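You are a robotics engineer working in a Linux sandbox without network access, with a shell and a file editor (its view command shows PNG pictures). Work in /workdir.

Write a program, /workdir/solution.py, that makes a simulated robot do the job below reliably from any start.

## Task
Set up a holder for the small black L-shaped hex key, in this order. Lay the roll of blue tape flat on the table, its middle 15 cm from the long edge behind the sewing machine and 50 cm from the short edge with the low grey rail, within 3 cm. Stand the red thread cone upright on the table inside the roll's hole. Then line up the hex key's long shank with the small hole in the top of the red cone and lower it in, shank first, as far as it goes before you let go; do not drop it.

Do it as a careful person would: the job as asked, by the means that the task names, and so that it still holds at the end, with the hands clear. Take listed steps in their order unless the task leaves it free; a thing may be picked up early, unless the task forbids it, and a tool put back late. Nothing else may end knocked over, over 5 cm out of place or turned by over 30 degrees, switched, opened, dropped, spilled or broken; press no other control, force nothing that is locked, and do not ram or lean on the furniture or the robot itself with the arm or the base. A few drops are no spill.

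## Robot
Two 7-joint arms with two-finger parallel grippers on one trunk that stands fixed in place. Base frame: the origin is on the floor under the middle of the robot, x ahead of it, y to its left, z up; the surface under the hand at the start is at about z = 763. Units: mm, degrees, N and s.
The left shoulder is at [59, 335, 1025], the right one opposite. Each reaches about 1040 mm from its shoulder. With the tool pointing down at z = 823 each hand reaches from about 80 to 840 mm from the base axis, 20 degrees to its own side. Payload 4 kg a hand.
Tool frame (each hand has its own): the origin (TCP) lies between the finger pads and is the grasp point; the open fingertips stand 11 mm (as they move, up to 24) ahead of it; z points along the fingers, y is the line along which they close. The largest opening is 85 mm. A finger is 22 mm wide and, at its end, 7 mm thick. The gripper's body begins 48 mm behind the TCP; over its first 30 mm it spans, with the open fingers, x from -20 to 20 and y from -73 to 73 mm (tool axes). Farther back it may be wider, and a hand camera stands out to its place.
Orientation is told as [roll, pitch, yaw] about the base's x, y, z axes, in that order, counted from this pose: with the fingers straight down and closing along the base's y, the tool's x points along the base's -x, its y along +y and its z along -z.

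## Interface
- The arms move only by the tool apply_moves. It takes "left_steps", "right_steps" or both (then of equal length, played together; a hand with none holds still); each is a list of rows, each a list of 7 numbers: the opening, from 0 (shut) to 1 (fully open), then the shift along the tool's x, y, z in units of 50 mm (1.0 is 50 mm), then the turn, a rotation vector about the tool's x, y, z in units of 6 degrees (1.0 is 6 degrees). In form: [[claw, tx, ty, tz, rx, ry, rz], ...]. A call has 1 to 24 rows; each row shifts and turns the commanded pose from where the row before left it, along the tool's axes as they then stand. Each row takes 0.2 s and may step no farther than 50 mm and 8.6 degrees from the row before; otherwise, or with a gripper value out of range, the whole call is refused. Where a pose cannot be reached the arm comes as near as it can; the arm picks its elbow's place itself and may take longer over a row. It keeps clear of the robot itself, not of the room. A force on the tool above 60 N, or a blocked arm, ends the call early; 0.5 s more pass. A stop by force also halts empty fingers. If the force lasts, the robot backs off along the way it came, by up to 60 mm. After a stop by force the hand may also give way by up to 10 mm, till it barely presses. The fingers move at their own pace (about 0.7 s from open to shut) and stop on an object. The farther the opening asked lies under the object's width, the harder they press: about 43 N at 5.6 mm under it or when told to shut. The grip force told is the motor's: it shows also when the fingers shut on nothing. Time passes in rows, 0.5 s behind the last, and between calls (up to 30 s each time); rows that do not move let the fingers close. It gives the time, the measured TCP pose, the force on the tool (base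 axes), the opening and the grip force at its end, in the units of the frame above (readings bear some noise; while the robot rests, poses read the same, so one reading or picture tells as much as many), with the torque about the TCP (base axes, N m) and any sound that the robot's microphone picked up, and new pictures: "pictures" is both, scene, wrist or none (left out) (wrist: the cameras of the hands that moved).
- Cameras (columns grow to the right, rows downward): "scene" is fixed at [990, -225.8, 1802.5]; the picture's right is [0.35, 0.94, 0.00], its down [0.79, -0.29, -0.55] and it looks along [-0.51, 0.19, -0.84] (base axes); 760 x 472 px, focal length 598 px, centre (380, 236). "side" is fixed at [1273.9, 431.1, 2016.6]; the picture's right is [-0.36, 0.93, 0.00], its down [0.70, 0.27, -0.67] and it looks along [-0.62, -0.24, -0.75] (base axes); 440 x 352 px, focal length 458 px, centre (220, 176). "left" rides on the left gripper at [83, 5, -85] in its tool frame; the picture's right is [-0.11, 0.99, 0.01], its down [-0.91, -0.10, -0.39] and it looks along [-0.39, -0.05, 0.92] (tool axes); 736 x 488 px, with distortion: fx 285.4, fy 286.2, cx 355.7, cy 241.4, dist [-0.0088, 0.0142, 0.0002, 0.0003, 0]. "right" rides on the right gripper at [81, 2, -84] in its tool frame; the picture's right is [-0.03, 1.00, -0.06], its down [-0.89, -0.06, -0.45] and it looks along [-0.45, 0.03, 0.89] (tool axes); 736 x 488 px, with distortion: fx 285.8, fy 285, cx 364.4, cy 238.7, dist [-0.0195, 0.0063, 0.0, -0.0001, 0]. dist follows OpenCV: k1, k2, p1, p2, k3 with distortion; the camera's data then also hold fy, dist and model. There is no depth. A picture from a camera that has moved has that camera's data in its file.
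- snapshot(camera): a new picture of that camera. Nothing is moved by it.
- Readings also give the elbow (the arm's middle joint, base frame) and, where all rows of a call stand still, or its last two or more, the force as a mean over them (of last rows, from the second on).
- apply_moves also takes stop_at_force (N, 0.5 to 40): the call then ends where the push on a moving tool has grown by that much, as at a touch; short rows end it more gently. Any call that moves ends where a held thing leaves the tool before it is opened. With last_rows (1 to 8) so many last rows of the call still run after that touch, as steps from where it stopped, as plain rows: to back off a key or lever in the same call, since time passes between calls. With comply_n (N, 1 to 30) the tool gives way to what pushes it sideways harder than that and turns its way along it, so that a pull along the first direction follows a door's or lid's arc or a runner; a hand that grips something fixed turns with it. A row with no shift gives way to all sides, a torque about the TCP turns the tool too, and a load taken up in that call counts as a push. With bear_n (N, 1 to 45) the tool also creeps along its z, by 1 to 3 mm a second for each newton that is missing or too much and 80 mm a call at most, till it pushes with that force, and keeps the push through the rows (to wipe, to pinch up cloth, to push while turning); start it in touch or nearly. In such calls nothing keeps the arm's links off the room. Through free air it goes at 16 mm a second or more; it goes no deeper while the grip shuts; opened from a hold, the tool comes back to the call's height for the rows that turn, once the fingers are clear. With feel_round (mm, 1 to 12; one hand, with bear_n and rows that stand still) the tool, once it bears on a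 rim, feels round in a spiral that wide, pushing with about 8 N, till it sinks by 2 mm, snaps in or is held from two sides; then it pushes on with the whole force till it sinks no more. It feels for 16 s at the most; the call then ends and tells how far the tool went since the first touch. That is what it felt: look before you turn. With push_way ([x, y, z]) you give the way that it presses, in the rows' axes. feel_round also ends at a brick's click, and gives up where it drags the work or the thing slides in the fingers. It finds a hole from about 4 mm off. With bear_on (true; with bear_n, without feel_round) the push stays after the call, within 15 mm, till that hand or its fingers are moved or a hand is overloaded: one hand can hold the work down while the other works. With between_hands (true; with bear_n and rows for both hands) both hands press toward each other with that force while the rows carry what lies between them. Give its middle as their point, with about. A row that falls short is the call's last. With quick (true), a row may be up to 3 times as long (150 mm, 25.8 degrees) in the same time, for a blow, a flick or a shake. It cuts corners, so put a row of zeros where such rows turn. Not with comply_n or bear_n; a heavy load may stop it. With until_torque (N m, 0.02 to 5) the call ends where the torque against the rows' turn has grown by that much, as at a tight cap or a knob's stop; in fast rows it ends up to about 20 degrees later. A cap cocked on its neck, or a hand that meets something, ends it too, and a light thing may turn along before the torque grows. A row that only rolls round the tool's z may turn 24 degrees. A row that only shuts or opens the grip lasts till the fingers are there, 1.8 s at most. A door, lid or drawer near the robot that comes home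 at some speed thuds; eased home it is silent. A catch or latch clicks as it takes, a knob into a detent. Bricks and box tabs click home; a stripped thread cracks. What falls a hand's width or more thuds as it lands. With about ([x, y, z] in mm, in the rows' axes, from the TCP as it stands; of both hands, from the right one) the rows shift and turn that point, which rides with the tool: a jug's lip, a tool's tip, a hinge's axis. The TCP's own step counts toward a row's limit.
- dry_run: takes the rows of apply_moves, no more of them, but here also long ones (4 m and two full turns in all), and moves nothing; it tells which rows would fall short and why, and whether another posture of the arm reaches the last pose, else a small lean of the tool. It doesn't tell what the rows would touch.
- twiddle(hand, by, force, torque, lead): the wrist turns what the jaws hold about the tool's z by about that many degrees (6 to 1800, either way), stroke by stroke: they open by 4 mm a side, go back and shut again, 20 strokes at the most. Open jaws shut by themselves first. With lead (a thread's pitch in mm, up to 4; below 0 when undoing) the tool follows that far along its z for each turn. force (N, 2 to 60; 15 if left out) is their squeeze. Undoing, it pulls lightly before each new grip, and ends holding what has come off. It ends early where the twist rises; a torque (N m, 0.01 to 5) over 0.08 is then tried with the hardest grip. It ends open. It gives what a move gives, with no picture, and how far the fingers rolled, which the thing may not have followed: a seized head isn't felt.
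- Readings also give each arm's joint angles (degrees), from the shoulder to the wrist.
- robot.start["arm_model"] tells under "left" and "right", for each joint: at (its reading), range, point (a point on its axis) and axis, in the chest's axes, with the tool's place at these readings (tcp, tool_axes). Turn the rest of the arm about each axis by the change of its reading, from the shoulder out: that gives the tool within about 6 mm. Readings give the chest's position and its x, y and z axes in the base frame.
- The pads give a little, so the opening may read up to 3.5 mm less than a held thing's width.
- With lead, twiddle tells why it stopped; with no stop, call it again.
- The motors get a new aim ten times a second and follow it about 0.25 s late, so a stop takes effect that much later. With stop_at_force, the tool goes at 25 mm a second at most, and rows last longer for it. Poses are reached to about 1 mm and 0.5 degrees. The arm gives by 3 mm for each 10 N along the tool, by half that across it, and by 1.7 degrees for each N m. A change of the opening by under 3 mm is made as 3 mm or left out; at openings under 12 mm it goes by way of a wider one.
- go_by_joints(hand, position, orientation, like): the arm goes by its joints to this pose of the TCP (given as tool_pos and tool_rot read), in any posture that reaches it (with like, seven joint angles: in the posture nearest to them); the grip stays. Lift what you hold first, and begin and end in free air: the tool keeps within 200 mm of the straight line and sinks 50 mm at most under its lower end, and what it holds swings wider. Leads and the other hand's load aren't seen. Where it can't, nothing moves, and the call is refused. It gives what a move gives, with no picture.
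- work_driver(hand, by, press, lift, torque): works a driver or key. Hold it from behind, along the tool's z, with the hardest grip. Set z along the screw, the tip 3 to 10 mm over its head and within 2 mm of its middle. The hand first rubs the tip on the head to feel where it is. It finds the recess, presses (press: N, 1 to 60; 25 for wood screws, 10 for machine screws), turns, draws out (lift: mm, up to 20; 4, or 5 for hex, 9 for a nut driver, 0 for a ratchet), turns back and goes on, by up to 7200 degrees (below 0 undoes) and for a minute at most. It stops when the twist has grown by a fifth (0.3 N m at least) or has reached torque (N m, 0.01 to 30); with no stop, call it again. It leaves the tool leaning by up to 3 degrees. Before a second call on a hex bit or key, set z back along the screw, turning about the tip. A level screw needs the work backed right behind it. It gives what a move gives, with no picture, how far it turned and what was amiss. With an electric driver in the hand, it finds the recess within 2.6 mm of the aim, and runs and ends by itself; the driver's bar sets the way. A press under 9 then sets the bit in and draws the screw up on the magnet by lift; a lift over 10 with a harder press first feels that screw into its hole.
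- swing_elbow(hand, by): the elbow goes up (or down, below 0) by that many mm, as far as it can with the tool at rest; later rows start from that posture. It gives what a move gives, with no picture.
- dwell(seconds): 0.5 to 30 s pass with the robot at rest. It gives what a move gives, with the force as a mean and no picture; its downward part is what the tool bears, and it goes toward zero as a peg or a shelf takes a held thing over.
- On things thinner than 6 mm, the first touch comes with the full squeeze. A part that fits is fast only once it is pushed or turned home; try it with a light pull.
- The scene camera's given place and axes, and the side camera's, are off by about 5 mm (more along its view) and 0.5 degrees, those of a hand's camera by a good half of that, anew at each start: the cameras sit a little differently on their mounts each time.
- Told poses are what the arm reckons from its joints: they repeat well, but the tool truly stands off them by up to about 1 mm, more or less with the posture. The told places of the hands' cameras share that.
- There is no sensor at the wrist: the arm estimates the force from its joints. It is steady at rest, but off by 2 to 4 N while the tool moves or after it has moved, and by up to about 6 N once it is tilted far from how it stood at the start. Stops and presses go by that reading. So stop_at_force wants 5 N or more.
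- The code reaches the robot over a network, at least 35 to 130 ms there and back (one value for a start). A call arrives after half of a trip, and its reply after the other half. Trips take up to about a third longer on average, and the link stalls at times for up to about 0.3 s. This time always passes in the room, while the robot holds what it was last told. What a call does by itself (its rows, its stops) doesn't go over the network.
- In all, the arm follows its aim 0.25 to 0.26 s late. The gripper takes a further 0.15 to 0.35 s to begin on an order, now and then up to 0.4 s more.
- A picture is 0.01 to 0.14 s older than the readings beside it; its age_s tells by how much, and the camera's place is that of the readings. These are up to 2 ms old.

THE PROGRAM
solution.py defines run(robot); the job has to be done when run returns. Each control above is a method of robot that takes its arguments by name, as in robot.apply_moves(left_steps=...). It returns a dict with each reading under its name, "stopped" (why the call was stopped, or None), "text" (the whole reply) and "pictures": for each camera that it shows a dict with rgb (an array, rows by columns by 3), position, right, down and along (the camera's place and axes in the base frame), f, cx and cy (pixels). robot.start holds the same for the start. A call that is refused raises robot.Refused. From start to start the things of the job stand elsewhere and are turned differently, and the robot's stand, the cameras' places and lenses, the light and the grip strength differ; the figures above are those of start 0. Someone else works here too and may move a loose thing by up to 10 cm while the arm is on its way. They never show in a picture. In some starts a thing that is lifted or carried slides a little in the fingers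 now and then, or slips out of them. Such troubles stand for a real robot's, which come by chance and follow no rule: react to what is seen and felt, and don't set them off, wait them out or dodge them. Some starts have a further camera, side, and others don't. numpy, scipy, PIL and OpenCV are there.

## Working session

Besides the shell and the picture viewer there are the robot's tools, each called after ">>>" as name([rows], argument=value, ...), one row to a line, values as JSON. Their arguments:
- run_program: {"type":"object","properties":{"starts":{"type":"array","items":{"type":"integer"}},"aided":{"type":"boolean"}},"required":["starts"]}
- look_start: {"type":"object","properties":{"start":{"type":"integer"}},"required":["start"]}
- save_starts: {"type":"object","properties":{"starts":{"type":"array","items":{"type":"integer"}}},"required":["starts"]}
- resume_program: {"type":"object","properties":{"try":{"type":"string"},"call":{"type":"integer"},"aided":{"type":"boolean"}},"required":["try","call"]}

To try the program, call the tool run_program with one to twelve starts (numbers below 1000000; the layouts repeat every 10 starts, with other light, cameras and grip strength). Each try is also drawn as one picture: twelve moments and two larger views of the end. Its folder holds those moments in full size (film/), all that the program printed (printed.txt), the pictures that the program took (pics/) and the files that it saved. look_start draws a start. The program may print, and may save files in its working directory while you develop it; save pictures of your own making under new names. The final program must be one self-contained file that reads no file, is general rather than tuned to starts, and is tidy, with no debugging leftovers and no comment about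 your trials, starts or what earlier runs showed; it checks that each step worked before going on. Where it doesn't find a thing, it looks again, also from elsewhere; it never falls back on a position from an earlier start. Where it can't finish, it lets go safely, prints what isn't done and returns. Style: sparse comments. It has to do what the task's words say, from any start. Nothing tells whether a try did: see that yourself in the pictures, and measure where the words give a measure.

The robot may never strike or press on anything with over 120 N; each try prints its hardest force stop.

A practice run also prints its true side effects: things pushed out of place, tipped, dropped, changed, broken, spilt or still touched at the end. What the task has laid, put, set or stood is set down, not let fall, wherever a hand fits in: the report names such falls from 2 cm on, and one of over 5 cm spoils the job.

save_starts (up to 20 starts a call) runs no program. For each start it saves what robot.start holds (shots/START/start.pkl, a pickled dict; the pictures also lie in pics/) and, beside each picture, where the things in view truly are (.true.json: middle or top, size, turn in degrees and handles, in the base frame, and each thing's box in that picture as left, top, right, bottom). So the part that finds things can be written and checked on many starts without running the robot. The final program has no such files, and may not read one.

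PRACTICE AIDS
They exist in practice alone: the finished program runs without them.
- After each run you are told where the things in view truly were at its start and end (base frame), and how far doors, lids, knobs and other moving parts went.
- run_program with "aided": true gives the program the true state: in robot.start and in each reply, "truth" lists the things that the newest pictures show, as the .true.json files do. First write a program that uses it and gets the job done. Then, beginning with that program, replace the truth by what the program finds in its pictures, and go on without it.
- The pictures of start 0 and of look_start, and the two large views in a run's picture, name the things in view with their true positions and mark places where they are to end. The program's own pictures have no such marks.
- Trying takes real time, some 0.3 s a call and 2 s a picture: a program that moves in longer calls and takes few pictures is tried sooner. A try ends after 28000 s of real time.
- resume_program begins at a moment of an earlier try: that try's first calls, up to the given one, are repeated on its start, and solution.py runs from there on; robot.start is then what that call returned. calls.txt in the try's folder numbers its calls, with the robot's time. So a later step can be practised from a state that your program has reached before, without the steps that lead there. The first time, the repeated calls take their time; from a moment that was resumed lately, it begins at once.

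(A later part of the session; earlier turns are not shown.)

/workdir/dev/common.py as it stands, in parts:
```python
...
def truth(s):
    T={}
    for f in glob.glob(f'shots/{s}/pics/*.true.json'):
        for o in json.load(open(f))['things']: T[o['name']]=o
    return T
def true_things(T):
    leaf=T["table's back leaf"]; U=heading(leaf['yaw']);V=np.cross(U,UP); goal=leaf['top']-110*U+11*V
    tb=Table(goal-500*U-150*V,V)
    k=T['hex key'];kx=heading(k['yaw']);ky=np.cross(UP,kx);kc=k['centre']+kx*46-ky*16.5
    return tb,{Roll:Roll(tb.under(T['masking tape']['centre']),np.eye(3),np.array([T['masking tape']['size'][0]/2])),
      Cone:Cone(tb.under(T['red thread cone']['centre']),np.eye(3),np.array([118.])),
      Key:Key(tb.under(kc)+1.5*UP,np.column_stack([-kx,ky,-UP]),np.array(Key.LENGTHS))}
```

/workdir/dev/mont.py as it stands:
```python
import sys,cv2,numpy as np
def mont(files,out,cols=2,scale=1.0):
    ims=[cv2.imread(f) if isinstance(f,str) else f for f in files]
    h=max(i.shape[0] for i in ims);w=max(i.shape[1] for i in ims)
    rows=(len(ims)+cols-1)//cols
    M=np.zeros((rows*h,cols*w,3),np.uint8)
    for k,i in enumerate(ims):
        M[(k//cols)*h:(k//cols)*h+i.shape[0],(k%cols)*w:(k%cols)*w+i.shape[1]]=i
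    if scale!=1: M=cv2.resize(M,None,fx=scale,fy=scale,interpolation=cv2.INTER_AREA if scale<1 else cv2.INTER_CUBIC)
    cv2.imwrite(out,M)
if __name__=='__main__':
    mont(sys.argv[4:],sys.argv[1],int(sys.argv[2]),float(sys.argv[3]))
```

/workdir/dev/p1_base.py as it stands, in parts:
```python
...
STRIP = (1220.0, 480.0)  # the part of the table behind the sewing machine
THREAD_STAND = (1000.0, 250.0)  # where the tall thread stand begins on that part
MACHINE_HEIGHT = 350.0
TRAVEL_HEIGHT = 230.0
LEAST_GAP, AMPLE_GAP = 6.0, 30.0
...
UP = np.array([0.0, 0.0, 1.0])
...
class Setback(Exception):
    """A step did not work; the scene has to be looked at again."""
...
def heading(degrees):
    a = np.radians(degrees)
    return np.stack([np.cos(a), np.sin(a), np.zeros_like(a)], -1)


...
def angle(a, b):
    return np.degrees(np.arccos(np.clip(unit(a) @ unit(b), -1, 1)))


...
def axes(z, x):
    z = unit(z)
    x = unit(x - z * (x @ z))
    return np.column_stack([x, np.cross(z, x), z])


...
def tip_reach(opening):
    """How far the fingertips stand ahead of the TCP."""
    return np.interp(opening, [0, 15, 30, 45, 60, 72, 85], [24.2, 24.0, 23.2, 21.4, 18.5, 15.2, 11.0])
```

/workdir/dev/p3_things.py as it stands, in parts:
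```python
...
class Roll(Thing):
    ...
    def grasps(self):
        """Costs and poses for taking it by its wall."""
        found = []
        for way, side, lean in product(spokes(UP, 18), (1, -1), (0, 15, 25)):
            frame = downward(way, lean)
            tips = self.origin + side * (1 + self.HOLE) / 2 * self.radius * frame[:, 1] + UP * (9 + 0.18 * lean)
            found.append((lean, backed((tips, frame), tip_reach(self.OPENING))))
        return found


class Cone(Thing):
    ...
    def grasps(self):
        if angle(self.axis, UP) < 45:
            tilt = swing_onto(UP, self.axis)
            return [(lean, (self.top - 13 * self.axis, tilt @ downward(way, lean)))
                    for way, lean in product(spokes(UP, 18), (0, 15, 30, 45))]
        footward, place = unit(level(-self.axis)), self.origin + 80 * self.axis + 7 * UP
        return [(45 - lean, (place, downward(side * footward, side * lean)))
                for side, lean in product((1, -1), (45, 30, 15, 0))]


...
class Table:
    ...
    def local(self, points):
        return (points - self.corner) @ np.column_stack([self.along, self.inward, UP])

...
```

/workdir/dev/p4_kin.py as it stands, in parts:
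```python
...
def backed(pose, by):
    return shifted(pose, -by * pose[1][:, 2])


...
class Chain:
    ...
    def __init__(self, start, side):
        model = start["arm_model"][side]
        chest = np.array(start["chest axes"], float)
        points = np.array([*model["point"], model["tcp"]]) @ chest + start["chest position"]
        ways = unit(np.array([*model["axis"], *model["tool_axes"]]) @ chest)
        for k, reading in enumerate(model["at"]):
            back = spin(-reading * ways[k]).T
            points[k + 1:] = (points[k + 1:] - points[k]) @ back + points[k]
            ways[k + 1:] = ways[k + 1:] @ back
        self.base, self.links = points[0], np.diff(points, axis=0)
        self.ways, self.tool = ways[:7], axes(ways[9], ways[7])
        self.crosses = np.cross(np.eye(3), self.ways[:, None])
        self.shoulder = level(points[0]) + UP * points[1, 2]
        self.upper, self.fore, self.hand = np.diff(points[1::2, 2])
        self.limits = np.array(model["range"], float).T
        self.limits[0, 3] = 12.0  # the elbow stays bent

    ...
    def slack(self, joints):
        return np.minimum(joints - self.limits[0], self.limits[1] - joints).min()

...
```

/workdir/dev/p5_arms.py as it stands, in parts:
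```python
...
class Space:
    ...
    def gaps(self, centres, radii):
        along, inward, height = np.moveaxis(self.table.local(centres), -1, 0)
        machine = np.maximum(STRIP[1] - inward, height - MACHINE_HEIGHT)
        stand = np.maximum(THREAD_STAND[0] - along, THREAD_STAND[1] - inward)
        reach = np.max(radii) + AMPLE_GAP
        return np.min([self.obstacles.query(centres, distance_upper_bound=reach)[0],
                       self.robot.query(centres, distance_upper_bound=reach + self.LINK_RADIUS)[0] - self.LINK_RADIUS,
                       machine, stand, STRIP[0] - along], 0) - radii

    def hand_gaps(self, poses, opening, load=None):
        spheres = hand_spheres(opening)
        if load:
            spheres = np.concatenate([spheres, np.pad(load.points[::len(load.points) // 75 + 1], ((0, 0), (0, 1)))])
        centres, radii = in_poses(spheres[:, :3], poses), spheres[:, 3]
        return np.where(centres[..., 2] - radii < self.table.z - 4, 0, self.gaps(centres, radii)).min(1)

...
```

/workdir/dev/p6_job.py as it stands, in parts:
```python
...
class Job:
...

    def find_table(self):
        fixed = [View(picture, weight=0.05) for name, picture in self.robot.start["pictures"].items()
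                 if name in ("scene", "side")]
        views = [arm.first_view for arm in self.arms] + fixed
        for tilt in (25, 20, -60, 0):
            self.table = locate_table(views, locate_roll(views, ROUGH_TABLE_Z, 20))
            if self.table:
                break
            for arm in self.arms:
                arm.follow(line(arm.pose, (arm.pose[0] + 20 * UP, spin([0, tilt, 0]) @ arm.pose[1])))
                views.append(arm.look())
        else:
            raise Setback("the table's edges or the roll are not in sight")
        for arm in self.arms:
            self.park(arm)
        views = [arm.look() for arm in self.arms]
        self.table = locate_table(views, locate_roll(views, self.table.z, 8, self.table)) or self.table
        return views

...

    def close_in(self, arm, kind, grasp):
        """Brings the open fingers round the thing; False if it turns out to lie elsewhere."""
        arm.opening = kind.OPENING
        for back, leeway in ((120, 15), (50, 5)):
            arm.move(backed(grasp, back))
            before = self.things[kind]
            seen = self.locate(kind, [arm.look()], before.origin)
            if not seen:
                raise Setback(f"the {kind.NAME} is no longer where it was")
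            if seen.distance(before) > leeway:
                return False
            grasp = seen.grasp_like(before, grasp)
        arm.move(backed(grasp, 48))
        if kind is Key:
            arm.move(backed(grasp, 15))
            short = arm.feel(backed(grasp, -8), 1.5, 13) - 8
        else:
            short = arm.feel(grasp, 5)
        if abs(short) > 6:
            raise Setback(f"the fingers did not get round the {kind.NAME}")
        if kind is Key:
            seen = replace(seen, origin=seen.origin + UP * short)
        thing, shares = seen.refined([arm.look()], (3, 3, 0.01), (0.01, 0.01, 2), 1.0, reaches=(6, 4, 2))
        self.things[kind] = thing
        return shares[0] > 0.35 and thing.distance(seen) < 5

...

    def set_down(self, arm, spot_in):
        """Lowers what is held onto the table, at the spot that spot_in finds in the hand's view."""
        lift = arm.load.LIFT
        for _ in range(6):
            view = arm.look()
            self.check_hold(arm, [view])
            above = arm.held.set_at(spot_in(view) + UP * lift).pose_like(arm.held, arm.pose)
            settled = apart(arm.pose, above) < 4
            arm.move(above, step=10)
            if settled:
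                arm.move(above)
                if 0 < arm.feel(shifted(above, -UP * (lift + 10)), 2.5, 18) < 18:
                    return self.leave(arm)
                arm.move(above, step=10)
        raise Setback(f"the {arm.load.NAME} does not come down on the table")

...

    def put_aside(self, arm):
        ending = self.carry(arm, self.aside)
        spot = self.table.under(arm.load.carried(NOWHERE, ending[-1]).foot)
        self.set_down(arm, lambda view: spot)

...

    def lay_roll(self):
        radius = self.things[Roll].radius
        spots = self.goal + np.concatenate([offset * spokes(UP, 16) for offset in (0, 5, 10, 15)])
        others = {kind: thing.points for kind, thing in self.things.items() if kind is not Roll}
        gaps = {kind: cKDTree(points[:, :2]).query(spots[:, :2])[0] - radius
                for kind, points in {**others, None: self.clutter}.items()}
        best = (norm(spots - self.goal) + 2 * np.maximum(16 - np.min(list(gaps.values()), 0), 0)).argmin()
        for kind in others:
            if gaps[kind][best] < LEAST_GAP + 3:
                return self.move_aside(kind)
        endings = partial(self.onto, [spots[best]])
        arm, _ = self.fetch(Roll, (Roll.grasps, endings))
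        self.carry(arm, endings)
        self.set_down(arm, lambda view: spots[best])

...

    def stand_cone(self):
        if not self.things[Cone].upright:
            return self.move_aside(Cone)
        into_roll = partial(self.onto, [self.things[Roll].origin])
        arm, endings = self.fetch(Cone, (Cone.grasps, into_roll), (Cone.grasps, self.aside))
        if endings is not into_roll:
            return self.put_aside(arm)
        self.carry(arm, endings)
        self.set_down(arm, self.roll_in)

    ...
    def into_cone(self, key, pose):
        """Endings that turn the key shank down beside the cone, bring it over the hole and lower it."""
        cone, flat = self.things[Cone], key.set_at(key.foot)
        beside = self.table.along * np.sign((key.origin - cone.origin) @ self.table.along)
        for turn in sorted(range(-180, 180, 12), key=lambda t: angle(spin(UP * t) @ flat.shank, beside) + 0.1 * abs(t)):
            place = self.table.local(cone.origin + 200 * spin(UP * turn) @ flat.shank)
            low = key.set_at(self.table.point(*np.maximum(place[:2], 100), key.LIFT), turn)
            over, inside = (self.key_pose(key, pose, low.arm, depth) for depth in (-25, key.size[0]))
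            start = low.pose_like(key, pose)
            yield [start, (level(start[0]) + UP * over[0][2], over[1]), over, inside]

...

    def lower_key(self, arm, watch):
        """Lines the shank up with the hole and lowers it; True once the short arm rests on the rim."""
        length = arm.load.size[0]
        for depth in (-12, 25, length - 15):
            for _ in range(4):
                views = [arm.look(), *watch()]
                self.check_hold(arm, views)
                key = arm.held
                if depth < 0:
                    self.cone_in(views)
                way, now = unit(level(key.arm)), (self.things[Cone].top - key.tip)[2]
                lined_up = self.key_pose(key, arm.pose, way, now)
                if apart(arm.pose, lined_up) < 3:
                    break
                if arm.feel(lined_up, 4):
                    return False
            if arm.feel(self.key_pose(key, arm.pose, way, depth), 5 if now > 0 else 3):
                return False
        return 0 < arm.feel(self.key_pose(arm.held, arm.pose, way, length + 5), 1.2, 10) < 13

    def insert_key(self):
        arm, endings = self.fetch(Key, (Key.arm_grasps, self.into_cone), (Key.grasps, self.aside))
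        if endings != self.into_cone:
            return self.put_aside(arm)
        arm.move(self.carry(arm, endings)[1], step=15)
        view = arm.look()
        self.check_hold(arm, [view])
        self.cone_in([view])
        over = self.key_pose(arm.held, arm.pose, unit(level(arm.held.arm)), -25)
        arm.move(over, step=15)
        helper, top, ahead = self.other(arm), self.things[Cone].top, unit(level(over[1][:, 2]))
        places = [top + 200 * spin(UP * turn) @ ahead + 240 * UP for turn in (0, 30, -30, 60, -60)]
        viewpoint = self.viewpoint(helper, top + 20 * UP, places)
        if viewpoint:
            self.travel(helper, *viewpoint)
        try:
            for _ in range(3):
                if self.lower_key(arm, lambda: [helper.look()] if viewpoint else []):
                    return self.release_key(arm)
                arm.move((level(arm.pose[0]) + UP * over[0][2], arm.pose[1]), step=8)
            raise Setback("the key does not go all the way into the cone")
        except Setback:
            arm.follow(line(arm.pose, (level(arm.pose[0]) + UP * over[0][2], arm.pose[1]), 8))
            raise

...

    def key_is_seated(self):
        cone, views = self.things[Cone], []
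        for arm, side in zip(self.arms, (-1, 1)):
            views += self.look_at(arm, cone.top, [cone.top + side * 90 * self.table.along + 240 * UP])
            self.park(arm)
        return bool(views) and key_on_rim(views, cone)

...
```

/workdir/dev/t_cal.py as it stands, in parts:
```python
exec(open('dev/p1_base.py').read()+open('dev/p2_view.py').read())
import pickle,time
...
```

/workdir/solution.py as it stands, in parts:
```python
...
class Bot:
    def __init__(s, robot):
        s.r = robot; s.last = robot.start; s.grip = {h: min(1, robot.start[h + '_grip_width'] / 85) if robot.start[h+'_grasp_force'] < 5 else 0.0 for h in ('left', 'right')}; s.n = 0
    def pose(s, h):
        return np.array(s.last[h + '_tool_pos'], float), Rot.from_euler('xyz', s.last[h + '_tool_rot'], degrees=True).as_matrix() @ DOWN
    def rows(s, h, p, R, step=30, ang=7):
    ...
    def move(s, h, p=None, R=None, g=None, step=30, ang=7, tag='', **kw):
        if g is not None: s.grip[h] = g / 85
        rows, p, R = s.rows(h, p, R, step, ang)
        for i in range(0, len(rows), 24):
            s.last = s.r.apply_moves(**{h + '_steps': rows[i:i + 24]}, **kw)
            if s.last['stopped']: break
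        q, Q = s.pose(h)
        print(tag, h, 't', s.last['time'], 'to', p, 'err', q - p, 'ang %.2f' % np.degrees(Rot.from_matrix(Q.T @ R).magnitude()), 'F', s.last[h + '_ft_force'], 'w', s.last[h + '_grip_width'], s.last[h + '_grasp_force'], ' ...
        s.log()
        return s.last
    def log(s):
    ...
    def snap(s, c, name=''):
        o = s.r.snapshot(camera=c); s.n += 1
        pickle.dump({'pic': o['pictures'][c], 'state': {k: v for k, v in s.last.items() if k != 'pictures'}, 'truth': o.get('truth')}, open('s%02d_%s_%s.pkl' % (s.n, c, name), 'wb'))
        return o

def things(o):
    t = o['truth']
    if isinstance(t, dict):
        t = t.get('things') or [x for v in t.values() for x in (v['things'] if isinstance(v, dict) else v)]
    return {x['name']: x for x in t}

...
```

```bash
cd /workdir && python - <<'E'
exec(open('dev/common.py').read())
seen={}
for s in range(40):
    T=truth(s); tb,_=true_things(T)
    for n,o in T.items():
        seen.setdefault(n,[]).append((tb.local(np.array(o.get('centre') or o['top'])).round(),o.get('size',[0,0,0]),o.get('tilt')))
for n,v in seen.items():
    print(n,len(v),np.min([a[0] for a in v],0),np.max([a[0] for a in v],0),np.min([a[1] for a in v],0),np.max([a[1] for a in v],0),set(a[2] for a in v))
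E
```

```text
masking tape 40 [524.  79.  11.] [727. 253.  13.] [105. 105.  23.] [121. 121.  27.] {0}
table's back leaf 40 [610. 139.   0.] [610. 139.   0.] [1180.  270.] [1180.  270.] {None}
red thread cone 40 [605.  43.  59.] [861. 266.  60.] [ 68.  68. 118.] [ 68.  68. 118.] {0}
hex key 40 [169.  39.   1.] [450. 286.   2.] [95. 36.  3.] [95. 36.  3.] {0}
blue thread cone 33 [860. 158.  59.] [880. 180.  60.] [ 68.  68. 118.] [ 68.  68. 118.] {0}
brown patch 28 [141. 403.  17.] [339. 429. 106.] [0 0 0] [0 0 0] {None}
tied bundle of patches 26 [141. 405.   8.] [341. 426.  88.] [153. 132.  16.] [177. 151.  38.] {0}
foot pressure knob 10 [563. 599. 271.] [571. 600. 272.] [0 0 0] [0 0 0] {None}
foot lifter lever 9 [574. 541. 115.] [580. 542. 115.] [0 0 0] [0 0 0] {None}
brown thread cone 12 [1038.  348.   86.] [1132.  382.   87.] [ 68.  68. 118.] [ 68.  68. 118.] {0}
gold bobbin 8 [762. 612. 264.] [769. 614. 265.] [24. 24. 11.] [24. 24. 11.] {0}
winder latch 10 [786. 610. 261.] [794. 613. 262.] [0 0 0] [0 0 0] {None}
handwheel 1 [1000.  618.  196.] [1000.  618.  196.] [0 0 0] [0 0 0] {None}
thread take-up lever 1 [584. 669. 232.] [584. 669. 232.] [0 0 0] [0 0 0] {None}
```

```bash
cd /workdir && ls runs/003_start6/pics | head -12; head -12 runs/003_start6/calls.txt; df -h . | tail -1; python - <<'E'
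s=open('dev/p1_base.py').read()
s=s.replace('''THREAD_STAND = (1000.0, 250.0)  # where the tall thread stand begins on that part
MACHINE_HEIGHT = 350.0
''','''# Kept out of, as (from along, from inward, up to height): the work beside the machine, the machine, its thread stand.
FIXTURES = ((0.0, 480.0, 160.0), (470.0, 480.0, 350.0), (1000.0, 250.0, 900.0))
''')
open('dev/p1_base.py','w').write(s)
s=open('dev/p5_arms.py').read()
i=s.index("        along, inward, height = np.moveaxis"); j=s.index("    def hand_gaps")
s=s[:i]+'''        places = self.table.local(centres)
        reach = np.max(radii) + AMPLE_GAP
        return np.min([self.obstacles.query(centres, distance_upper_bound=reach)[0],
                       self.robot.query(centres, distance_upper_bound=reach + self.LINK_RADIUS)[0] - self.LINK_RADIUS,
                       *(((fixture - places) * [1, 1, -1]).max(-1) for fixture in FIXTURES),
                       STRIP[0] - places[..., 0]], 0) - radii

'''+s[j:]
open('dev/p5_arms.py','w').write(s)
s=open('dev/p4_kin.py').read()
s=s.replace("""        return np.minimum(joints - self.limits[0], self.limits[1] - joints).min()""","""        \"\"\"The room to the nearest limit; the elbow's bend needs less, as it follows from the pose alone.\"\"\"
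        return (np.minimum(joints - self.limits[0], self.limits[1] - joints) * [1, 1, 1, 2.5, 1, 1, 1]).min()""").replace("= 12.0  # the elbow","= 18.0  # the elbow")
open('dev/p4_kin.py','w').write(s)
s=open('dev/p3_things.py').read()
s=s.replace("(1, -1), (0, 15, 25)):","(1, -1), (0, 15, 25, -15)):").replace("""+ UP * (9 + 0.18 * lean)
            found.append((lean, backed((tips, frame), tip_reach(self.OPENING))))""","""
            found.append((abs(lean), backed((tips + UP * (9 + 0.18 * abs(lean)), frame), tip_reach(self.OPENING))))""").replace("frame[:, 1] \n","frame[:, 1]\n")
s=s.replace("return [(lean, (self.top - 13","return [(abs(lean), (self.top - 13").replace("(0, 15, 30, 45))]","(0, 15, 30, 45, -15))]")
open('dev/p3_things.py','w').write(s)
s=open('dev/p6_job.py').read()
s=s.replace("for depth in (-25, key.size[0]))","for depth in (-25, key.size[0] - 15))")
open('dev/p6_job.py','w').write(s)
E
python dev/t_plan.py | grep -v roll
```

```text
000_left.json
000_left.png
000_right.json
000_right.png
000_scene.json
000_scene.png
000_side.json
000_side.png
005_right.json
005_right.png
012_right.json
012_right.png
1 3.7 s apply_moves
2 14.2 s go_by_joints
3 15.6 s apply_moves
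4 15.7 s snapshot
5 16.7 s apply_moves
6 17.7 s apply_moves
7 19.7 s apply_moves
8 21.6 s apply_moves
9 22.6 s apply_moves
10 22.7 s snapshot
11 23.6 s apply_moves
12 24.4 s apply_moves
/dev/vda        252G  1.7G   80G   3% /
0 rests [(array([222., 118., 348.]), array([-20.,  -8.,  -0., 109., -29.,  68.,  42.])), (array([816., 117., 339.]), array([-22., -13.,   0., 115., -31.,  72.,  52.]))] 4598
    cone left 0.3s x [-0.7  0.7  0. ] -> x [-0.7  0.7  0. ] z [ 0.  0. -1.] len 141/141 maxh 38 gap 21 [ 42.  18.   0. 114.  -0.  48.  -2.] [46. 36.  0. 90. -0. 54. -5.]
    key  right 0.1s x [ 0.5 -0.9  0. ] -> x [-0.1  1.  -0. ] z [1.  0.1 0. ] len 225/181 maxh 18 gap 38 [ 24.  45.  -0.  87.   0.  48. 133.] [ -1.  65.   6. 126. -85.  95. 101.]
1 rests [(array([205., 132., 344.]), array([ -5., -10.,  -0., 120., -34.,  43.,  41.])), (array([737.,  70., 340.]), array([  7.,  46.,   0.,  35., -14.,  76.,   8.]))] 2235
    cone left 0.1s x [0.7 0.7 0.3] -> x [0.7 0.7 0.3] z [ 0.2  0.2 -1. ] len 297/297 maxh 38 gap 20 [ 10.  59.   0.  39.   3.  67. -10.] [ 37.  57.   4.  52.   6.  59. -38.]
    key  NONE 0.0s
    keyaside right 0.1s x [-0.2  1.   0. ] -> x [-1.  -0.2  0. ] z [ 0.  0. -1.] len 113/90 maxh 18 gap 297 [ 29.  35.   0. 112.  -0.  33. -85.] [  37.   44.   24.  100.  -26.   41. -145.]
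2 rests [(array([212., 126., 348.]), array([-27., -15.,   0., 118., -36.,  73.,  60.])), (array([810., 129., 345.]), array([-25., -18.,  -0., 118., -28.,  65.,  48.]))] 3366
    cone left 0.3s x [0. 1. 0.] -> x [0. 1. 0.] z [ 0.  0. -1.] len 263/263 maxh 38 gap 22 [ 12.   9.   0. 129.  -0.  43. -12.] [ 42.  31.  -6. 102.   4.  47. -49.]
    key  right 0.1s x [ 0.2 -1.   0. ] -> x [-0.  1.  0.] z [1. 0. 0.] len 52/17 maxh 18 gap 30 [ 31.  28.   0. 129.  -0.  24. 135.] [ 10.  69.  10. 135. -94. 102. 113.]
3 rests [(array([220., 112., 342.]), array([ -1.,  20.,   0.,  77., -19.,  66.,  20.])), (array([807., 105., 345.]), array([-10.,  16.,   0.,  80., -16.,  68.,  19.]))] 2558
    cone left 0.3s x [-0.4  0.9  0. ] -> x [-0.4  0.9  0. ] z [ 0.  0. -1.] len 158/158 maxh 38 gap 22 [20. 34. -0. 88.  0. 59. -0.] [27. 55.  1. 52. -1. 73. -7.]
    key  right 0.0s x [-0.9 -0.5  0. ] -> x [-0.  1.  0.] z [1. 0. 0.] len 65/65 maxh 18 gap 240 [  14.   51.   -0.   74.    0.   55. -133.] [-29. 101. -79.  79.  -6.  40.  20.]
4 rests [(array([218., 123., 351.]), array([-39., -19.,   0., 117., -28.,  74.,  51.])), (array([817., 115., 351.]), array([ -4., -15.,  -0., 113., -23.,  69.,  40.]))] 4786
    cone left 0.3s x [-0.3  1.   0. ] -> x [-0.3  1.   0. ] z [ 0.  0. -1.] len 372/372 maxh 38 gap 23 [ 11.   4.   0. 134.  -0.  42.   9.] [ 48.  38.  -8.  88.   6.  54. -39.]
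    key  right 0.1s x [0.6 0.8 0. ] -> x [ 0.1  1.  -0. ] z [ 1.  -0.1  0. ] len 95/95 maxh 18 gap 20 [ 12.  32.   0. 118.  -0.  30.  25.] [-40.  74. -28. 131. -65.  56.  97.]
5 rests [(array([213., 115., 345.]), array([-13.,  -6.,   0., 107., -27.,  69.,  40.])), (array([809., 117., 344.]), array([-19.,  -7.,   0., 109., -26.,  64.,  39.]))] 3188
    cone left 0.2s x [0. 1. 0.] -> x [0. 1. 0.] z [ 0.  0. -1.] len 290/290 maxh 38 gap 22 [ 6. 34. -0. 86.  0. 60. -6.] [ 38.  36.  -2.  91.   1.  53. -40.]
    key  NONE 0.0s
    keyaside right 0.1s x [-0.1  1.   0. ] -> x [-1.  -0.1  0. ] z [ 0.  0. -1.] len 87/87 maxh 18 gap 296 [  6.  24.   0. 136.  -0.  20. -11.] [ 33.  34.  25. 125. -30.  28. -80.]
6 rests [(array([204., 125., 348.]), array([-34., -16.,   0., 116., -29.,  74.,  54.])), (array([809., 113., 339.]), array([-17., -13.,   0., 116., -29.,  71.,  51.]))] 4306
    cone left 0.3s x [-0.3  1.   0. ] -> x [-0.3  1.   0. ] z [ 0.  0. -1.] len 218/218 maxh 38 gap 23 [ 24.  26.   0. 103.  -0.  51.  -4.] [ 50.  35.  -2.  94.   1.  51. -32.]
    key  right 0.1s x [ 0.5 -0.8  0. ] -> x [ 0.1  1.  -0. ] z [ 1.  -0.1  0. ] len 113/113 maxh 18 gap 193 [ 12.  33.   0. 116.  -0.  31. 134.] [ -4.  68.   7. 132. -80.  93. 111.]
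7 rests [(array([201., 115., 345.]), array([-11.,  -9.,  -0., 110., -26.,  68.,  41.])), (array([809., 114., 349.]), array([-21., -11.,  -0., 109., -20.,  70.,  35.]))] 3595
    cone left 0.3s x [-0.4  0.9  0. ] -> x [-0.4  0.9  0. ] z [ 0.  0. -1.] len 196/196 maxh 38 gap 19 [ 29.   9.   0. 128.  -0.  43.  -9.] [ 39.  32.  -1.  99.   1.  49. -21.]
    key  right 0.1s x [ 0.9 -0.4  0. ] -> x [ 0.1  1.  -0. ] z [ 1.  -0.1  0. ] len 84/84 maxh 18 gap 226 [ 21.  28.   0. 127.  -0.  25.  92.] [  0.  65.  -6. 121. -88.  84.  95.]
8 rests [(array([208., 111., 349.]), array([-25., -11.,   0., 113., -29.,  76.,  50.])), (array([808., 121., 352.]), array([-19., -10.,   0., 111., -29.,  71.,  46.]))] 3981
    cone left 0.3s x [-0.6  0.8  0. ] -> x [-0.6  0.8  0. ] z [ 0.  0. -1.] len 105/105 maxh 38 gap 21 [ 36.  24.   0. 107.  -0.  49.   4.] [46. 35. -0. 95.  0. 50. -6.]
    key  right 0.1s x [-0.5 -0.9  0. ] -> x [-0.1  1.  -0. ] z [1.  0.1 0. ] len 59/59 maxh 18 gap 252 [ -11.   38.  -41.  124. -135.  -34.  -35.] [-46.  96. -55. 134. -93.  23. 121.]
9 rests [(array([205., 109., 350.]), array([-17.,  -8.,  -0., 107., -21.,  69.,  36.])), (array([816., 125., 349.]), array([-15., -13.,   0., 114., -27.,  65.,  44.]))] 3036
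    cone left 0.3s x [-0.4  0.9  0. ] -> x [-0.4  0.9  0. ] z [ 0.  0. -1.] len 251/251 maxh 38 gap 21 [ 17.  18.   0. 116.  -0.  46.   3.] [ 44.  38.  -2.  90.   2.  53. -26.]
    key  right 0.1s x [0.9 0.5 0. ] -> x [ 0.1  1.  -0. ] z [ 1.  -0.1  0. ] len 224/180 maxh 18 gap 203 [ -5.  24.   0. 140.  -0.  16.  72.] [-18.  68. -17. 119. -73.  74.  90.]
```

```bash
cd /workdir && cat > dev/tail.py <<'E'


# ======== development harness
import pickle, time, traceback
np.set_printoptions(precision=1, suppress=True, linewidth=200)
_out = open('dev.txt', 'w')
def say(*a): print(*a, file=_out, flush=True)
TRUTH = {}
class Spy:
    def __init__(s, robot):
        s.r, s.start, s.Refused, s.log, s.n = robot, robot.start, robot.Refused, [], 0
        s.note('start', {}, robot.start)
    def note(s, name, kw, o):
        q = dict(o); q['pictures'] = {c: {k: v for k, v in p.items() if k != 'rgb'} for c, p in (o.get('pictures') or {}).items()}
        s.log.append((name, kw, q))
        t = o.get('truth') or []
        if isinstance(t, dict): t = t.get('things') or [x for v in t.values() for x in (v['things'] if isinstance(v, dict) else v)]
        for x in t: TRUTH[x['name']] = x
        if name in ('apply_moves', 'go_by_joints'):
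            h = kw.get('hand') or ('left' if 'left_steps' in kw else 'right')
            say('   #%d' % s.n, name[:5], h, 't', o['time'], np.array(o[h + '_tool_pos']), 'F', o[h + '_ft_force'], 'w', o[h + '_grip_width'], o[h + '_grasp_force'], 'q', np.array(o[h + '_joint angles']).round(), ('dq %.0f' % abs(np.subtract(kw['like'], o[h + '_joint angles'])).max()) if 'like' in kw else '', (o['stopped'] or '')[:140])
    def __getattr__(s, name):
        def f(**kw):
            s.n += 1
            try: o = getattr(s.r, name)(**kw)
            except s.Refused as e:
                s.log.append((name, kw, str(e))); say('   #%d REFUSED' % s.n, name, e); raise
            s.note(name, kw, o)
            return o
        return f
def err(t):
    n = {Roll: 'masking tape', Cone: 'red thread cone', Key: 'hex key'}[type(t)]
    c = t.origin + 46 * t.shank + 16.5 * t.arm if isinstance(t, Key) else (t.origin + t.top) / 2
    txt = '%s at %s size %s tilt %.1f' % (t.NAME, c, t.size, angle(t.shank, -UP) if isinstance(t, Key) else angle(t.axis, UP))
    if n in TRUTH: txt += '  ERR %s true tilt %s size %s' % (c - TRUTH[n]['centre'], TRUTH[n]['tilt'], TRUTH[n]['size'][0])
    return txt
def wrap(cls, name, after):
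    f = getattr(cls, name)
    def g(self, *a, **k):
        r = f(self, *a, **k); after(self, r, *a); return r
    setattr(cls, name, g)
def before(cls, name):
    f = getattr(cls, name)
    def g(self, *a, **k):
        say('==', name); return f(self, *a, **k)
    setattr(cls, name, g)
def table_err(job, r):
    say('table', job.goal, job.table.inward * 100)
    if "table's back leaf" in TRUTH:
        leaf = TRUTH["table's back leaf"]; U = heading(leaf['yaw'])
        say('goal ERR', job.goal - (leaf['top'] - 110 * U + 11 * np.cross(U, UP)), [(a.mount, a.mount_share) for a in job.arms])
wrap(Job, 'locate', lambda j, r, kind, views, *a: say(' locate', len(views), err(r) if r else kind.NAME + ' NONE'))
wrap(Thing, 'in_hand', lambda t, r, v, pose: say(' hold', err(r[0]), 'shares', ['%.2f' % x for x in r[1]], 'moved', (r[0].origin - t.origin) @ pose[1], Rotation.from_matrix(r[0].axes @ t.axes.T).as_rotvec(degrees=True) @ pose[1]))
wrap(Job, 'roll_in', lambda j, r, *a: say(' roll_in', err(j.things[Roll])))
wrap(Job, 'cone_in', lambda j, r, *a: say(' cone_in', err(j.things[Cone])))
wrap(Job, 'close_in', lambda j, r, arm, kind, *a: say(' close_in', r, err(j.things[kind])))
wrap(Job, 'key_is_seated', lambda j, r, *a: say(' seated', r))
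wrap(Arm, 'feel', lambda a, r, *x: say(' feel short %.1f' % r))
wrap(Job, 'find_table', table_err)
for n in ('survey', 'lay_roll', 'stand_cone', 'insert_key', 'put_aside', 'recover', 'lower_key', 'release_key', 'set_down'): before(Job, n)
_init = Setback.__init__
def _sb(self, m): say('!! SETBACK', m); Exception.__init__(self, m)
Setback.__init__ = _sb
_run = run
def run(robot):
    spy = Spy(robot); t = time.process_time()
    try: _run(spy)
    finally:
        pickle.dump(spy.log, open('log.pkl', 'wb')); say('cpu', time.process_time() - t)
E
cat > dev/build.sh <<'E'
#!/bin/sh
cd /workdir
cat dev/p[0-9]_*.py > solution.py
[ "$1" = final ] || cat dev/tail.py $1 >> solution.py
python -m py_compile solution.py && wc -l solution.py
E
chmod +x dev/build.sh; dev/build.sh
```

```text
1525 solution.py
```

>>> run_program(starts=[6], aided=true)

```text
start 6: the program ran to its end; ended at 709 s after 549 calls; force stops 0; side effects: none; picture: runs/005_start6/film.png
truly, at the start (base frame, mm): masking tape middle [338.0, 21.0, 766.0], turned -111.0 degrees; table's back leaf top [360.0, 65.0, 755.0], turned 88.0 degrees; red thread cone middle [452.0, 156.0, 814.0], turned -100.0 degrees; hex key middle [461.0, -204.0, 756.0], turned -125.0 degrees; brown patch middle [636.0, -217.0, 856.0], its own corners [[699.0, -279.0, 856.0], [685.0, -144.0, 856.0], [573.0, -155.0, 856.0], [587.0, -290.0, 856.0]], 100% lying open; brown patch middle [638.0, -218.0, 854.0], its own corners [[699.0, -278.0, 854.0], [693.0, -149.0, 854.0], [580.0, -151.0, 854.0], [582.0, -286.0, 854.0]], 100% lying open; brown patch middle [639.0, -218.0, 855.0], its own corners [[693.0, -288.0, 855.0], [702.0, -158.0, 855.0], [585.0, -148.0, 855.0], [581.0, -284.0, 855.0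]], 100% lying open; tied bundle of patches middle [634.0, -218.0, 836.0], turned 89.0 degrees; tied bundle of patches middle [637.0, -216.0, 804.0], turned 91.0 degrees; blue thread cone middle [394.0, 324.0, 814.0], turned 128.0 degrees; tied bundle of patches middle [635.0, -214.0, 772.0], turned 91.0 degrees; foot pressure knob middle [819.0, 9.0, 1026.0], turned to 0.0 degrees (shut -180.0, open 180.0); foot lifter lever middle [761.0, 20.0, 870.0], turned to 80.0 degrees (shut 0.0, open 80.0); gold bobbin middle [838.0, 207.0, 1019.0], turned 88.0 degrees; winder latch middle [837.0, 231.0, 1016.0], turned to 0.0 degrees (shut 0.0, open 22.0)
truly, at the end (base frame, mm): masking tape middle [365.0, -43.0, 766.0], turned -112.0 degrees; table's back leaf top [360.0, 65.0, 755.0], turned 88.0 degrees; red thread cone middle [476.0, 90.0, 814.0], turned -99.0 degrees; hex key middle [461.0, -204.0, 756.0], turned -125.0 degrees; blue thread cone middle [394.0, 324.0, 814.0], turned 128.0 degrees; brown patch middle [636.0, -217.0, 856.0], its own corners [[699.0, -279.0, 856.0], [685.0, -144.0, 856.0], [573.0, -155.0, 856.0], [587.0, -290.0, 856.0]], 100% lying open; brown patch middle [638.0, -218.0, 854.0], its own corners [[699.0, -278.0, 854.0], [693.0, -149.0, 854.0], [580.0, -151.0, 854.0], [582.0, -286.0, 854.0]], 100% lying open; brown patch middle [639.0, -218.0, 855.0], its own corners [[693.0, -288.0, 855.0], [702.0, -158.0, 855.0], [585.0, -148.0, 855.0], [581.0, -284.0, 855.0]], 100% lying open; tied bundle of patches middle [634.0, -218.0, 836.0], turned 89.0 degrees; brown thread cone middle [584.0, 488.0, 841.0], turned 88.0 degrees; brown patch middle [612.0, -408.0, 772.0], its own corners [[633.0, -494.0, 772.0], [693.0, -372.0, 772.0], [591.0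, -322.0, 772.0], [532.0, -444.0, 772.0]], 100% lying open; brown patch middle [613.0, -410.0, 770.0], its own corners [[638.0, -494.0, 770.0], [692.0, -370.0, 770.0], [581.0, -329.0, 770.0], [535.0, -450.0, 770.0]], 100% lying open; tied bundle of patches middle [637.0, -216.0, 804.0], turned 91.0 degrees; tied bundle of patches middle [616.0, -409.0, 762.0], turned 61.0 degrees
truly, parts that move: foot pressure knob turns from -180 (shut) to 180 (open) degrees: 0 at the start, 0 to 0 on the way, 0 at the end; foot lifter lever turns from 0 (shut) to 80 (open) degrees: 80 at the start, 80 to 80 on the way, 80 at the end; winder latch turns from 0 (shut) to 22 (open) degrees: 0 at the start, 0 to 0 on the way, 0 at the end; presser foot slides from 0 (shut) to 12 (open) mm: 12 at the start, 12 to 12 on the way, 12 at the end; bobbin slide plate slides from 0 (shut) to 50 (open) mm: 0 at the start, 0 to 0 on the way, 0 at the end
Setback: the red cone does not come down on the table
Setback: the red cone does not come down on the table
Setback: the red cone does not come down on the table
Setback: the red cone does not come down on the table
Setback: the red cone does not come down on the table
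Setback: the red cone does not come down on the table
Setback: the red cone does not come down on the table
Setback: the red cone does not come down on the table
Setback: the red cone does not come down on the table
Setback: the red cone does not come down on the table
Setback: the red cone does not come down on the table
Setback: the red cone does not come down on the table
Setback: the red cone does not come down on the table
Setback: the red cone does not come down on the table
Setback: the red cone does not come down on the table
Not done: standing the cone in the roll; lowering the key into the cone
```

```bash
cd /workdir; head -100 runs/005_start6/dev.txt | cut -c1-230
```

```text
== survey
   #1 go_by right t 6.1 [ 332.  -341.8 1098.2] F [-0.4, 0.8, -1.1] w 85.1 0.0 q [-32. -16.   2. 117. -28.  73.  54.] dq 2 
   #2 go_by left t 11.9 [ 338.   264.3 1089.8] F [0.6, 1.7, 0.9] w 85.1 0.1 q [-18. -14.  -0. 117. -30.  71.  52.] dq 1 
table [363.6 -40.9 750.3] [100.   -2.7   0. ]
goal ERR [-3.6  4.4 -4.7] [(array([-2.5, -0.6,  3.4]), np.float64(1.0)), (array([-1.5,  0.6, -5. ]), np.float64(1.0))]
 locate 2 roll at [337.3  23.8 762.1] size [52.8] tilt 0.0  ERR [-0.7  2.8 -3.9] true tilt 0 size 105.0
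 locate 2 red cone at [451.5 158.6 809.9] size [118.] tilt 0.0  ERR [-0.5  2.6 -4.1] true tilt 0 size 68.0
 locate 2 hex key at [ 462.4 -202.3  751.8] size [94.3 34.4] tilt 90.0  ERR [ 1.4  1.7 -4.2] true tilt 0 size 95.0
== lay_roll
   #5 go_by left t 16.7 [365.8  57.4 980.4] F [0.1, 0.4, -0.4] w 85.1 0.2 q [40. 18. -3. 98.  1. 64. -3.] dq 3 
   #6 apply left t 17.9 [365.6  57.3 901.1] F [0.8, 0.7, 0.3] w 45.1 0.0 q [ 39.  24.  -3. 106.   1.  50.  -2.]  
 locate 1 roll at [337.2  23.1 762.1] size [53.1] tilt 0.0  ERR [-0.8  2.1 -3.9] true tilt 0 size 105.0
   #8 apply left t 19.3 [365.5  57.8 829.8] F [0.5, -0.5, 1.2] w 45.1 0.0 q [ 41.  31.  -1. 111.   0.  38.  -2.]  
 locate 1 roll at [337.1  22.5 762.2] size [53.3] tilt 0.0  ERR [-0.9  1.5 -3.8] true tilt 0 size 105.0
   #10 apply left t 20.2 [365.6  56.4 828.9] F [0.1, 0.6, 0.0] w 45.1 0.1 q [ 41.  31.  -0. 111.   1.  38.  -2.]  
   #11 apply left t 22.9 [365.4  55.7 781. ] F [-0.3, -0.5, 0.1] w 45.1 0.0 q [ 41.  37.  -1. 113.   1.  30.  -2.]  
 feel short 0.0
 close_in True roll at [336.6  22.3 762.2] size [53.5] tilt 0.0  ERR [-1.4  1.3 -3.8] true tilt 0 size 105.0
   #13 apply left t 25.0 [365.3  55.8 781.1] F [-0.2, -0.8, 0.1] w 16.3 81.9 q [ 41.  37.  -1. 113.   1.  30.  -2.]  
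   #14 apply left t 26.2 [365.3  55.9 799.9] F [0.5, 0.5, -0.2] w 16.3 80.9 q [ 41.  34.  -1. 112.   1.  33.  -2.]  
 hold roll at [335.8  24.5 780.6] size [53.5] tilt 0.7  ERR [-1.2  1.5 -4.4] true tilt 0 size 105.0 shares ['0.74'] moved [-2.2 -1.1  0.4] [ 0.2 -0.8  0.1]
   #16 apply left t 28.6 [393.   -8.9 798.6] F [-0.2, 0.8, -0.5] w 16.3 81.8 q [ 44.  40.  -1. 100.   0.  39.  -5.]  
== set_down
 hold roll at [363.5 -40.5 779.7] size [53.5] tilt 0.1  ERR [-1.5  1.5 -4.3] true tilt 1 size 105.0 shares ['0.75'] moved [-0.  -0.  -0.1] [ 0.1 -0.  -0.1]
   #18 apply left t 29.6 [393.1  -8.9 798.8] F [-0.1, 0.7, -0.4] w 16.3 81.8 q [ 44.  40.  -1. 100.   0.  39.  -5.]  
   #19 apply left t 30.4 [393.5  -9.7 799.6] F [-0.3, 0.8, -0.3] w 16.3 81.9 q [ 45.  40.  -0. 100.   0.  39.  -6.]  
   #20 apply left t 33.0 [393.   -9.5 781.5] F [0.0, 0.1, 1.4] w 16.3 81.1 q [ 44.  42.  -1. 101.   0.  37.  -5.]  stopped in row 10 (left hand): the force on the tool changed by as much as was asked; the commanded pose now lies o
 feel short 10.3
   #21 apply left t 34.6 [393.   -9.5 781.5] F [0.5, -0.2, 0.3] w 44.8 0.0 q [ 44.  42.  -1. 101.   0.  37.  -5.]  
   #22 apply left t 36.1 [392.8  -9.3 826.8] F [-0.4, 0.2, -0.3] w 44.4 0.1 q [44. 37. -1. 99.  0. 43. -5.]  
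== survey
   #23 apply left t 38.0 [391.8  -7.  980.8] F [0.6, -0.6, -0.1] w 44.8 0.0 q [44. 25. -2. 87.  0. 67. -6.]  
   #24 go_by left t 41.7 [ 337.5  263.8 1089.4] F [0.4, 0.6, -0.1] w 44.4 0.0 q [-15. -14.   2. 117. -29.  71.  51.] dq 2 
 locate 2 roll at [364.9 -40.9 762.1] size [52.8] tilt 0.0  ERR [-0.1  2.1 -3.9] true tilt 0 size 105.0
 locate 2 red cone at [451.5 158.3 810. ] size [118.] tilt 0.0  ERR [-0.5  2.3 -4. ] true tilt 0 size 68.0
 locate 2 hex key at [ 462.4 -202.3  751.8] size [94.3 34.4] tilt 90.0  ERR [ 1.4  1.7 -4.2] true tilt 0 size 95.0
== stand_cone
   #27 go_by left t 46.3 [451.5 158.4 979.7] F [1.6, -0.6, 0.6] w 44.8 0.1 q [23. 20. -0. 95.  0. 65. -3.] dq 1 
   #28 apply left t 47.6 [451.5 158.3 976.8] F [1.3, -1.5, 0.7] w 72.5 0.0 q [24. 20. -0. 95.  0. 65. -4.]  
 locate 1 red cone at [451.2 157.4 809.7] size [118.] tilt 0.0  ERR [-0.8  1.4 -4.3] true tilt 0 size 68.0
   #30 apply left t 49.1 [450.7 157.5 905.3] F [1.8, 0.1, 0.5] w 72.5 0.1 q [ 23.  25.  -1. 102.   0.  52.  -4.]  
 locate 1 red cone at [451.6 156.9 810. ] size [118.] tilt 0.0  ERR [-0.4  0.9 -4. ] true tilt 0 size 68.0
   #32 apply left t 50.2 [452.  156.8 904.6] F [1.3, -0.4, 0.0] w 72.5 0.0 q [ 23.  25.  -1. 102.   0.  52.  -4.]  
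   #33 apply left t 52.8 [451.1 156.8 854.8] F [0.3, 1.1, 0.8] w 72.5 0.0 q [ 23.  30.  -1. 106.   0.  44.  -4.]  
 feel short 0.0
 close_in True red cone at [452.1 156.7 810.8] size [119.5] tilt 0.0  ERR [ 0.1  0.7 -3.2] true tilt 0 size 68.0
   #35 apply left t 55.0 [451.  156.8 854.9] F [-0.1, 1.0, 0.6] w 47.4 78.7 q [ 23.  30.  -1. 106.   0.  44.  -4.]  
   #36 apply left t 56.6 [451.3 156.8 893.1] F [0.8, 0.2, -2.3] w 47.4 78.7 q [ 23.  26.  -1. 103.   0.  51.  -4.]  
 hold red cone at [453.2 156.8 850.8] size [119.5] tilt 1.2  ERR [ 1.2  0.8 -1.2] true tilt 0 size 68.0 shares ['0.73'] moved [-0.3 -0.7 -1.8] [ 0.3 -1.  -0.1]
   #38 apply left t 61.5 [361.6 -40.9 889.5] F [-0.1, -0.3, -2.0] w 47.4 78.4 q [ 49.  32.  -3.  95.   2.  53. -33.]  
== set_down
 hold red cone at [370.9 -43.6 849. ] size [119.5] tilt 5.0  ERR [ 7.9 -1.6  1. ] true tilt 1 size 68.0 shares ['0.73'] moved [12.7 -0.2 -1.9] [ 0.   5.3 -0.2]
 roll_in roll at [364.7 -41.6 762.1] size [52.8] tilt 0.0  ERR [-0.3  1.4 -3.9] true tilt 0 size 105.0
   #40 apply left t 62.5 [358.8 -40.1 890.1] F [0.4, -0.4, -2.0] w 47.4 78.4 q [ 47.  34.  -4.  90.  -0.  59. -30.]  
 hold red cone at [367.5 -42.9 842.7] size [119.5] tilt 9.5  ERR [11.5 -2.9 -6.3] true tilt 4 size 68.0 shares ['0.68'] moved [13.   0.3  4.5] [ 0.1  9.4 -0. ]
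 roll_in roll at [364.5 -41.6 762.1] size [52.9] tilt 0.0  ERR [-0.5  1.4 -3.9] true tilt 0 size 105.0
   #42 apply left t 63.8 [363.3 -41.1 895.2] F [0.6, 0.1, -2.0] w 47.4 78.1 q [ 44.  40.  -5.  80.  -4.  73. -27.]  
 hold red cone at [355.7 -37.7 853.5] size [119.5] tilt 14.5  ERR [ 0.7  1.3 -1.5] true tilt 14 size 68.0 shares ['0.76'] moved [-25.6  -0.1  -2.4] [ -0.1 -14.4  -0.1]
 roll_in roll at [364.3 -41.4 762.1] size [53.1] tilt 0.0  ERR [-0.7  1.6 -3.9] true tilt 0 size 105.0
   #44 apply left t 65.3 [361.5 -40.9 891.5] F [0.1, 1.0, -2.3] w 47.4 78.5 q [ 49.  31.  -3.  94.   2.  54. -33.]  
 hold red cone at [371.4 -44.  851.4] size [119.5] tilt 4.9  ERR [ 8.4 -2.   1.4] true tilt 1 size 68.0 shares ['0.71'] moved [13.3 -0.2 -2.5] [ 0.2  5.  -0. ]
 roll_in roll at [364.7 -41.9 762.1] size [52.9] tilt 0.0  ERR [-0.3  1.1 -3.9] true tilt 0 size 105.0
   #46 apply left t 66.3 [358.8 -40.2 888.5] F [1.5, 0.1, -1.7] w 47.4 77.7 q [ 47.  34.  -4.  90.  -0.  59. -30.]  
 hold red cone at [366.6 -42.7 839.9] size [119.5] tilt 10.4  ERR [10.6 -2.7 -7.1] true tilt 4 size 68.0 shares ['0.73'] moved [12.3 -0.4  6. ] [ 0.5 10.3 -0.4]
 roll_in roll at [364.5 -41.7 762.1] size [52.9] tilt 0.0  ERR [-0.5  1.3 -3.9] true tilt 0 size 105.0
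   #48 apply left t 67.7 [365.4 -42.2 897.7] F [1.1, 0.0, -1.4] w 47.4 78.6 q [ 43.  40.  -5.  78.  -4.  74. -26.]  
 hold red cone at [356.6 -39.2 856.1] size [119.5] tilt 15.5  ERR [ 0.6  0.8 -0.9] true tilt 15 size 68.0 shares ['0.80'] moved [-26.    0.8  -3.4] [ -0.7 -15.3  -0. ]
 roll_in roll at [363.7 -41.6 762.1] size [53.1] tilt 0.0  ERR [-1.3  1.4 -3.9] true tilt 0 size 105.0
   #50 apply left t 69.2 [360.5 -40.9 891. ] F [-0.1, 0.1, -1.4] w 47.4 78.9 q [ 49.  31.  -3.  95.   2.  53. -33.]  
!! SETBACK the red cone does not come down on the table
== recover
 locate 2 roll at [364.9 -41.8 762.2] size [52.8] tilt 0.0  ERR [-0.1  1.2 -3.8] true tilt 0 size 105.0
 locate 2 hex key at [ 461.6 -201.8  751.8] size [93.1 34.5] tilt 90.0  ERR [ 0.6  2.2 -4.2] true tilt 0 size 95.0
   #53 apply left t 74.0 [485.9  86.2 890.7] F [-0.2, 0.4, -1.8] w 47.4 78.9 q [ 28.  33.  -2.  92.   1.  54. -11.]  
   #54 apply left t 77.5 [486.1  85.7 855.1] F [1.3, 1.0, 0.7] w 47.4 78.5 q [ 28.  36.  -2.  94.   2.  49. -11.]  stopped in row 14 (left hand): the force on the tool changed by as much as was asked; the commanded pose now lies o
   #55 apply left t 78.7 [486.2  85.7 855.1] F [1.2, 1.1, 1.2] w 47.4 78.9 q [ 28.  36.  -2.  94.   2.  49. -11.]  stopped in row 3 (left hand): the force on the tool changed by as much as was asked; the commanded pose now lies on
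 feel short 104.8
   #56 apply left t 80.3 [486.3  85.7 855.2] F [1.3, 1.1, 1.0] w 72.5 0.0 q [ 28.  36.  -2.  94.   2.  49. -11.]  
   #57 apply left t 81.8 [485.5  86.8 900.7] F [0.6, 0.4, -1.8] w 72.5 0.1 q [ 28.  32.  -2.  92.   1.  56. -11.]  
== survey
   #58 apply left t 83.2 [483.8  87.7 979.8] F [0.1, -0.2, -1.4] w 72.5 0.0 q [ 28.  27.  -2.  84.   1.  68. -11.]  
   #59 go_by left t 87.1 [ 337.6  263.5 1089.4] F [0.5, 2.5, -1.3] w 72.5 0.1 q [-15. -14.   2. 117. -29.  71.  51.] dq 2 
 locate 2 roll at [364.9 -41.  762.1] size [52.8] tilt 0.0  ERR [-0.1  2.  -3.9] true tilt 0 size 105.0
 locate 2 red cone at [488.1  87.1 809.8] size [118.] tilt 0.0  ERR [ 0.1  2.1 -4.2] true tilt 0 size 68.0
 locate 2 hex key at [ 462.4 -202.4  751.8] size [94.4 34.4] tilt 90.0  ERR [ 1.4  1.6 -4.2] true tilt 0 size 95.0
== stand_cone
   #62 go_by left t 92.0 [488.   86.6 980.2] F [0.8, 0.3, -0.7] w 72.5 0.1 q [ 29.  28.  -1.  82.   0.  70. -10.] dq 1 
   #63 apply left t 92.8 [487.8  87.2 976.4] F [1.8, 0.1, 0.1] w 72.5 0.1 q [ 29.  28.  -1.  82.   0.  70. -10.]  
 locate 1 red cone at [487.9  86.4 809.7] size [118.] tilt 0.0  ERR [-0.1  1.4 -4.3] true tilt 0 size 68.0
   #65 apply left t 94.5 [488.   87.5 904.9] F [1.1, -0.5, 0.4] w 72.5 0.1 q [ 29.  32.  -1.  90.   1.  58. -10.]  
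 locate 1 red cone at [488.   85.8 810.1] size [118.] tilt 0.0  ERR [-0.   0.8 -3.9] true tilt 0 size 68.0
   #67 apply left t 95.5 [487.9  84.7 904.2] F [0.6, 0.2, 0.3] w 72.5 0.0 q [ 29.  33.  -1.  89.   1.  59. -10.]  
   #68 apply left t 98.1 [488.2  86.  855.8] F [1.5, 0.7, -0.1] w 72.5 0.0 q [ 29.  36.  -1.  93.   1.  50. -10.]  
 feel short 0.0
 close_in True red cone at [488.4  85.4 810.9] size [119.6] tilt 0.0  ERR [ 0.4  0.4 -3.1] true tilt 0 size 68.0
   #70 apply left t 100.3 [488.2  86.1 856.4] F [1.6, 0.8, -0.3] w 46.6 79.3 q [ 29.  36.  -1.  93.   1.  50. -10.]  
   #71 apply left t 101.9 [489.4  86.2 895.1] F [0.6, 1.4, -2.1] w 46.6 79.4 q [ 29.  33.  -1.  90.   1.  56. -10.]  
 hold red cone at [490.5  86.7 850.6] size [119.6] tilt 1.0  ERR [ 1.5  0.7 -1.4] true tilt 0 size 68.0 shares ['0.77'] moved [-0.5 -1.9 -1.1] [ 0.3 -0.9  0.1]
   #73 apply left t 106.4 [362.3 -41.7 892. ] F [0.4, 0.8, -0.9] w 46.6 79.0 q [ 50.  31.  -2.  94.   2.  53. -32.]  
== set_down
```

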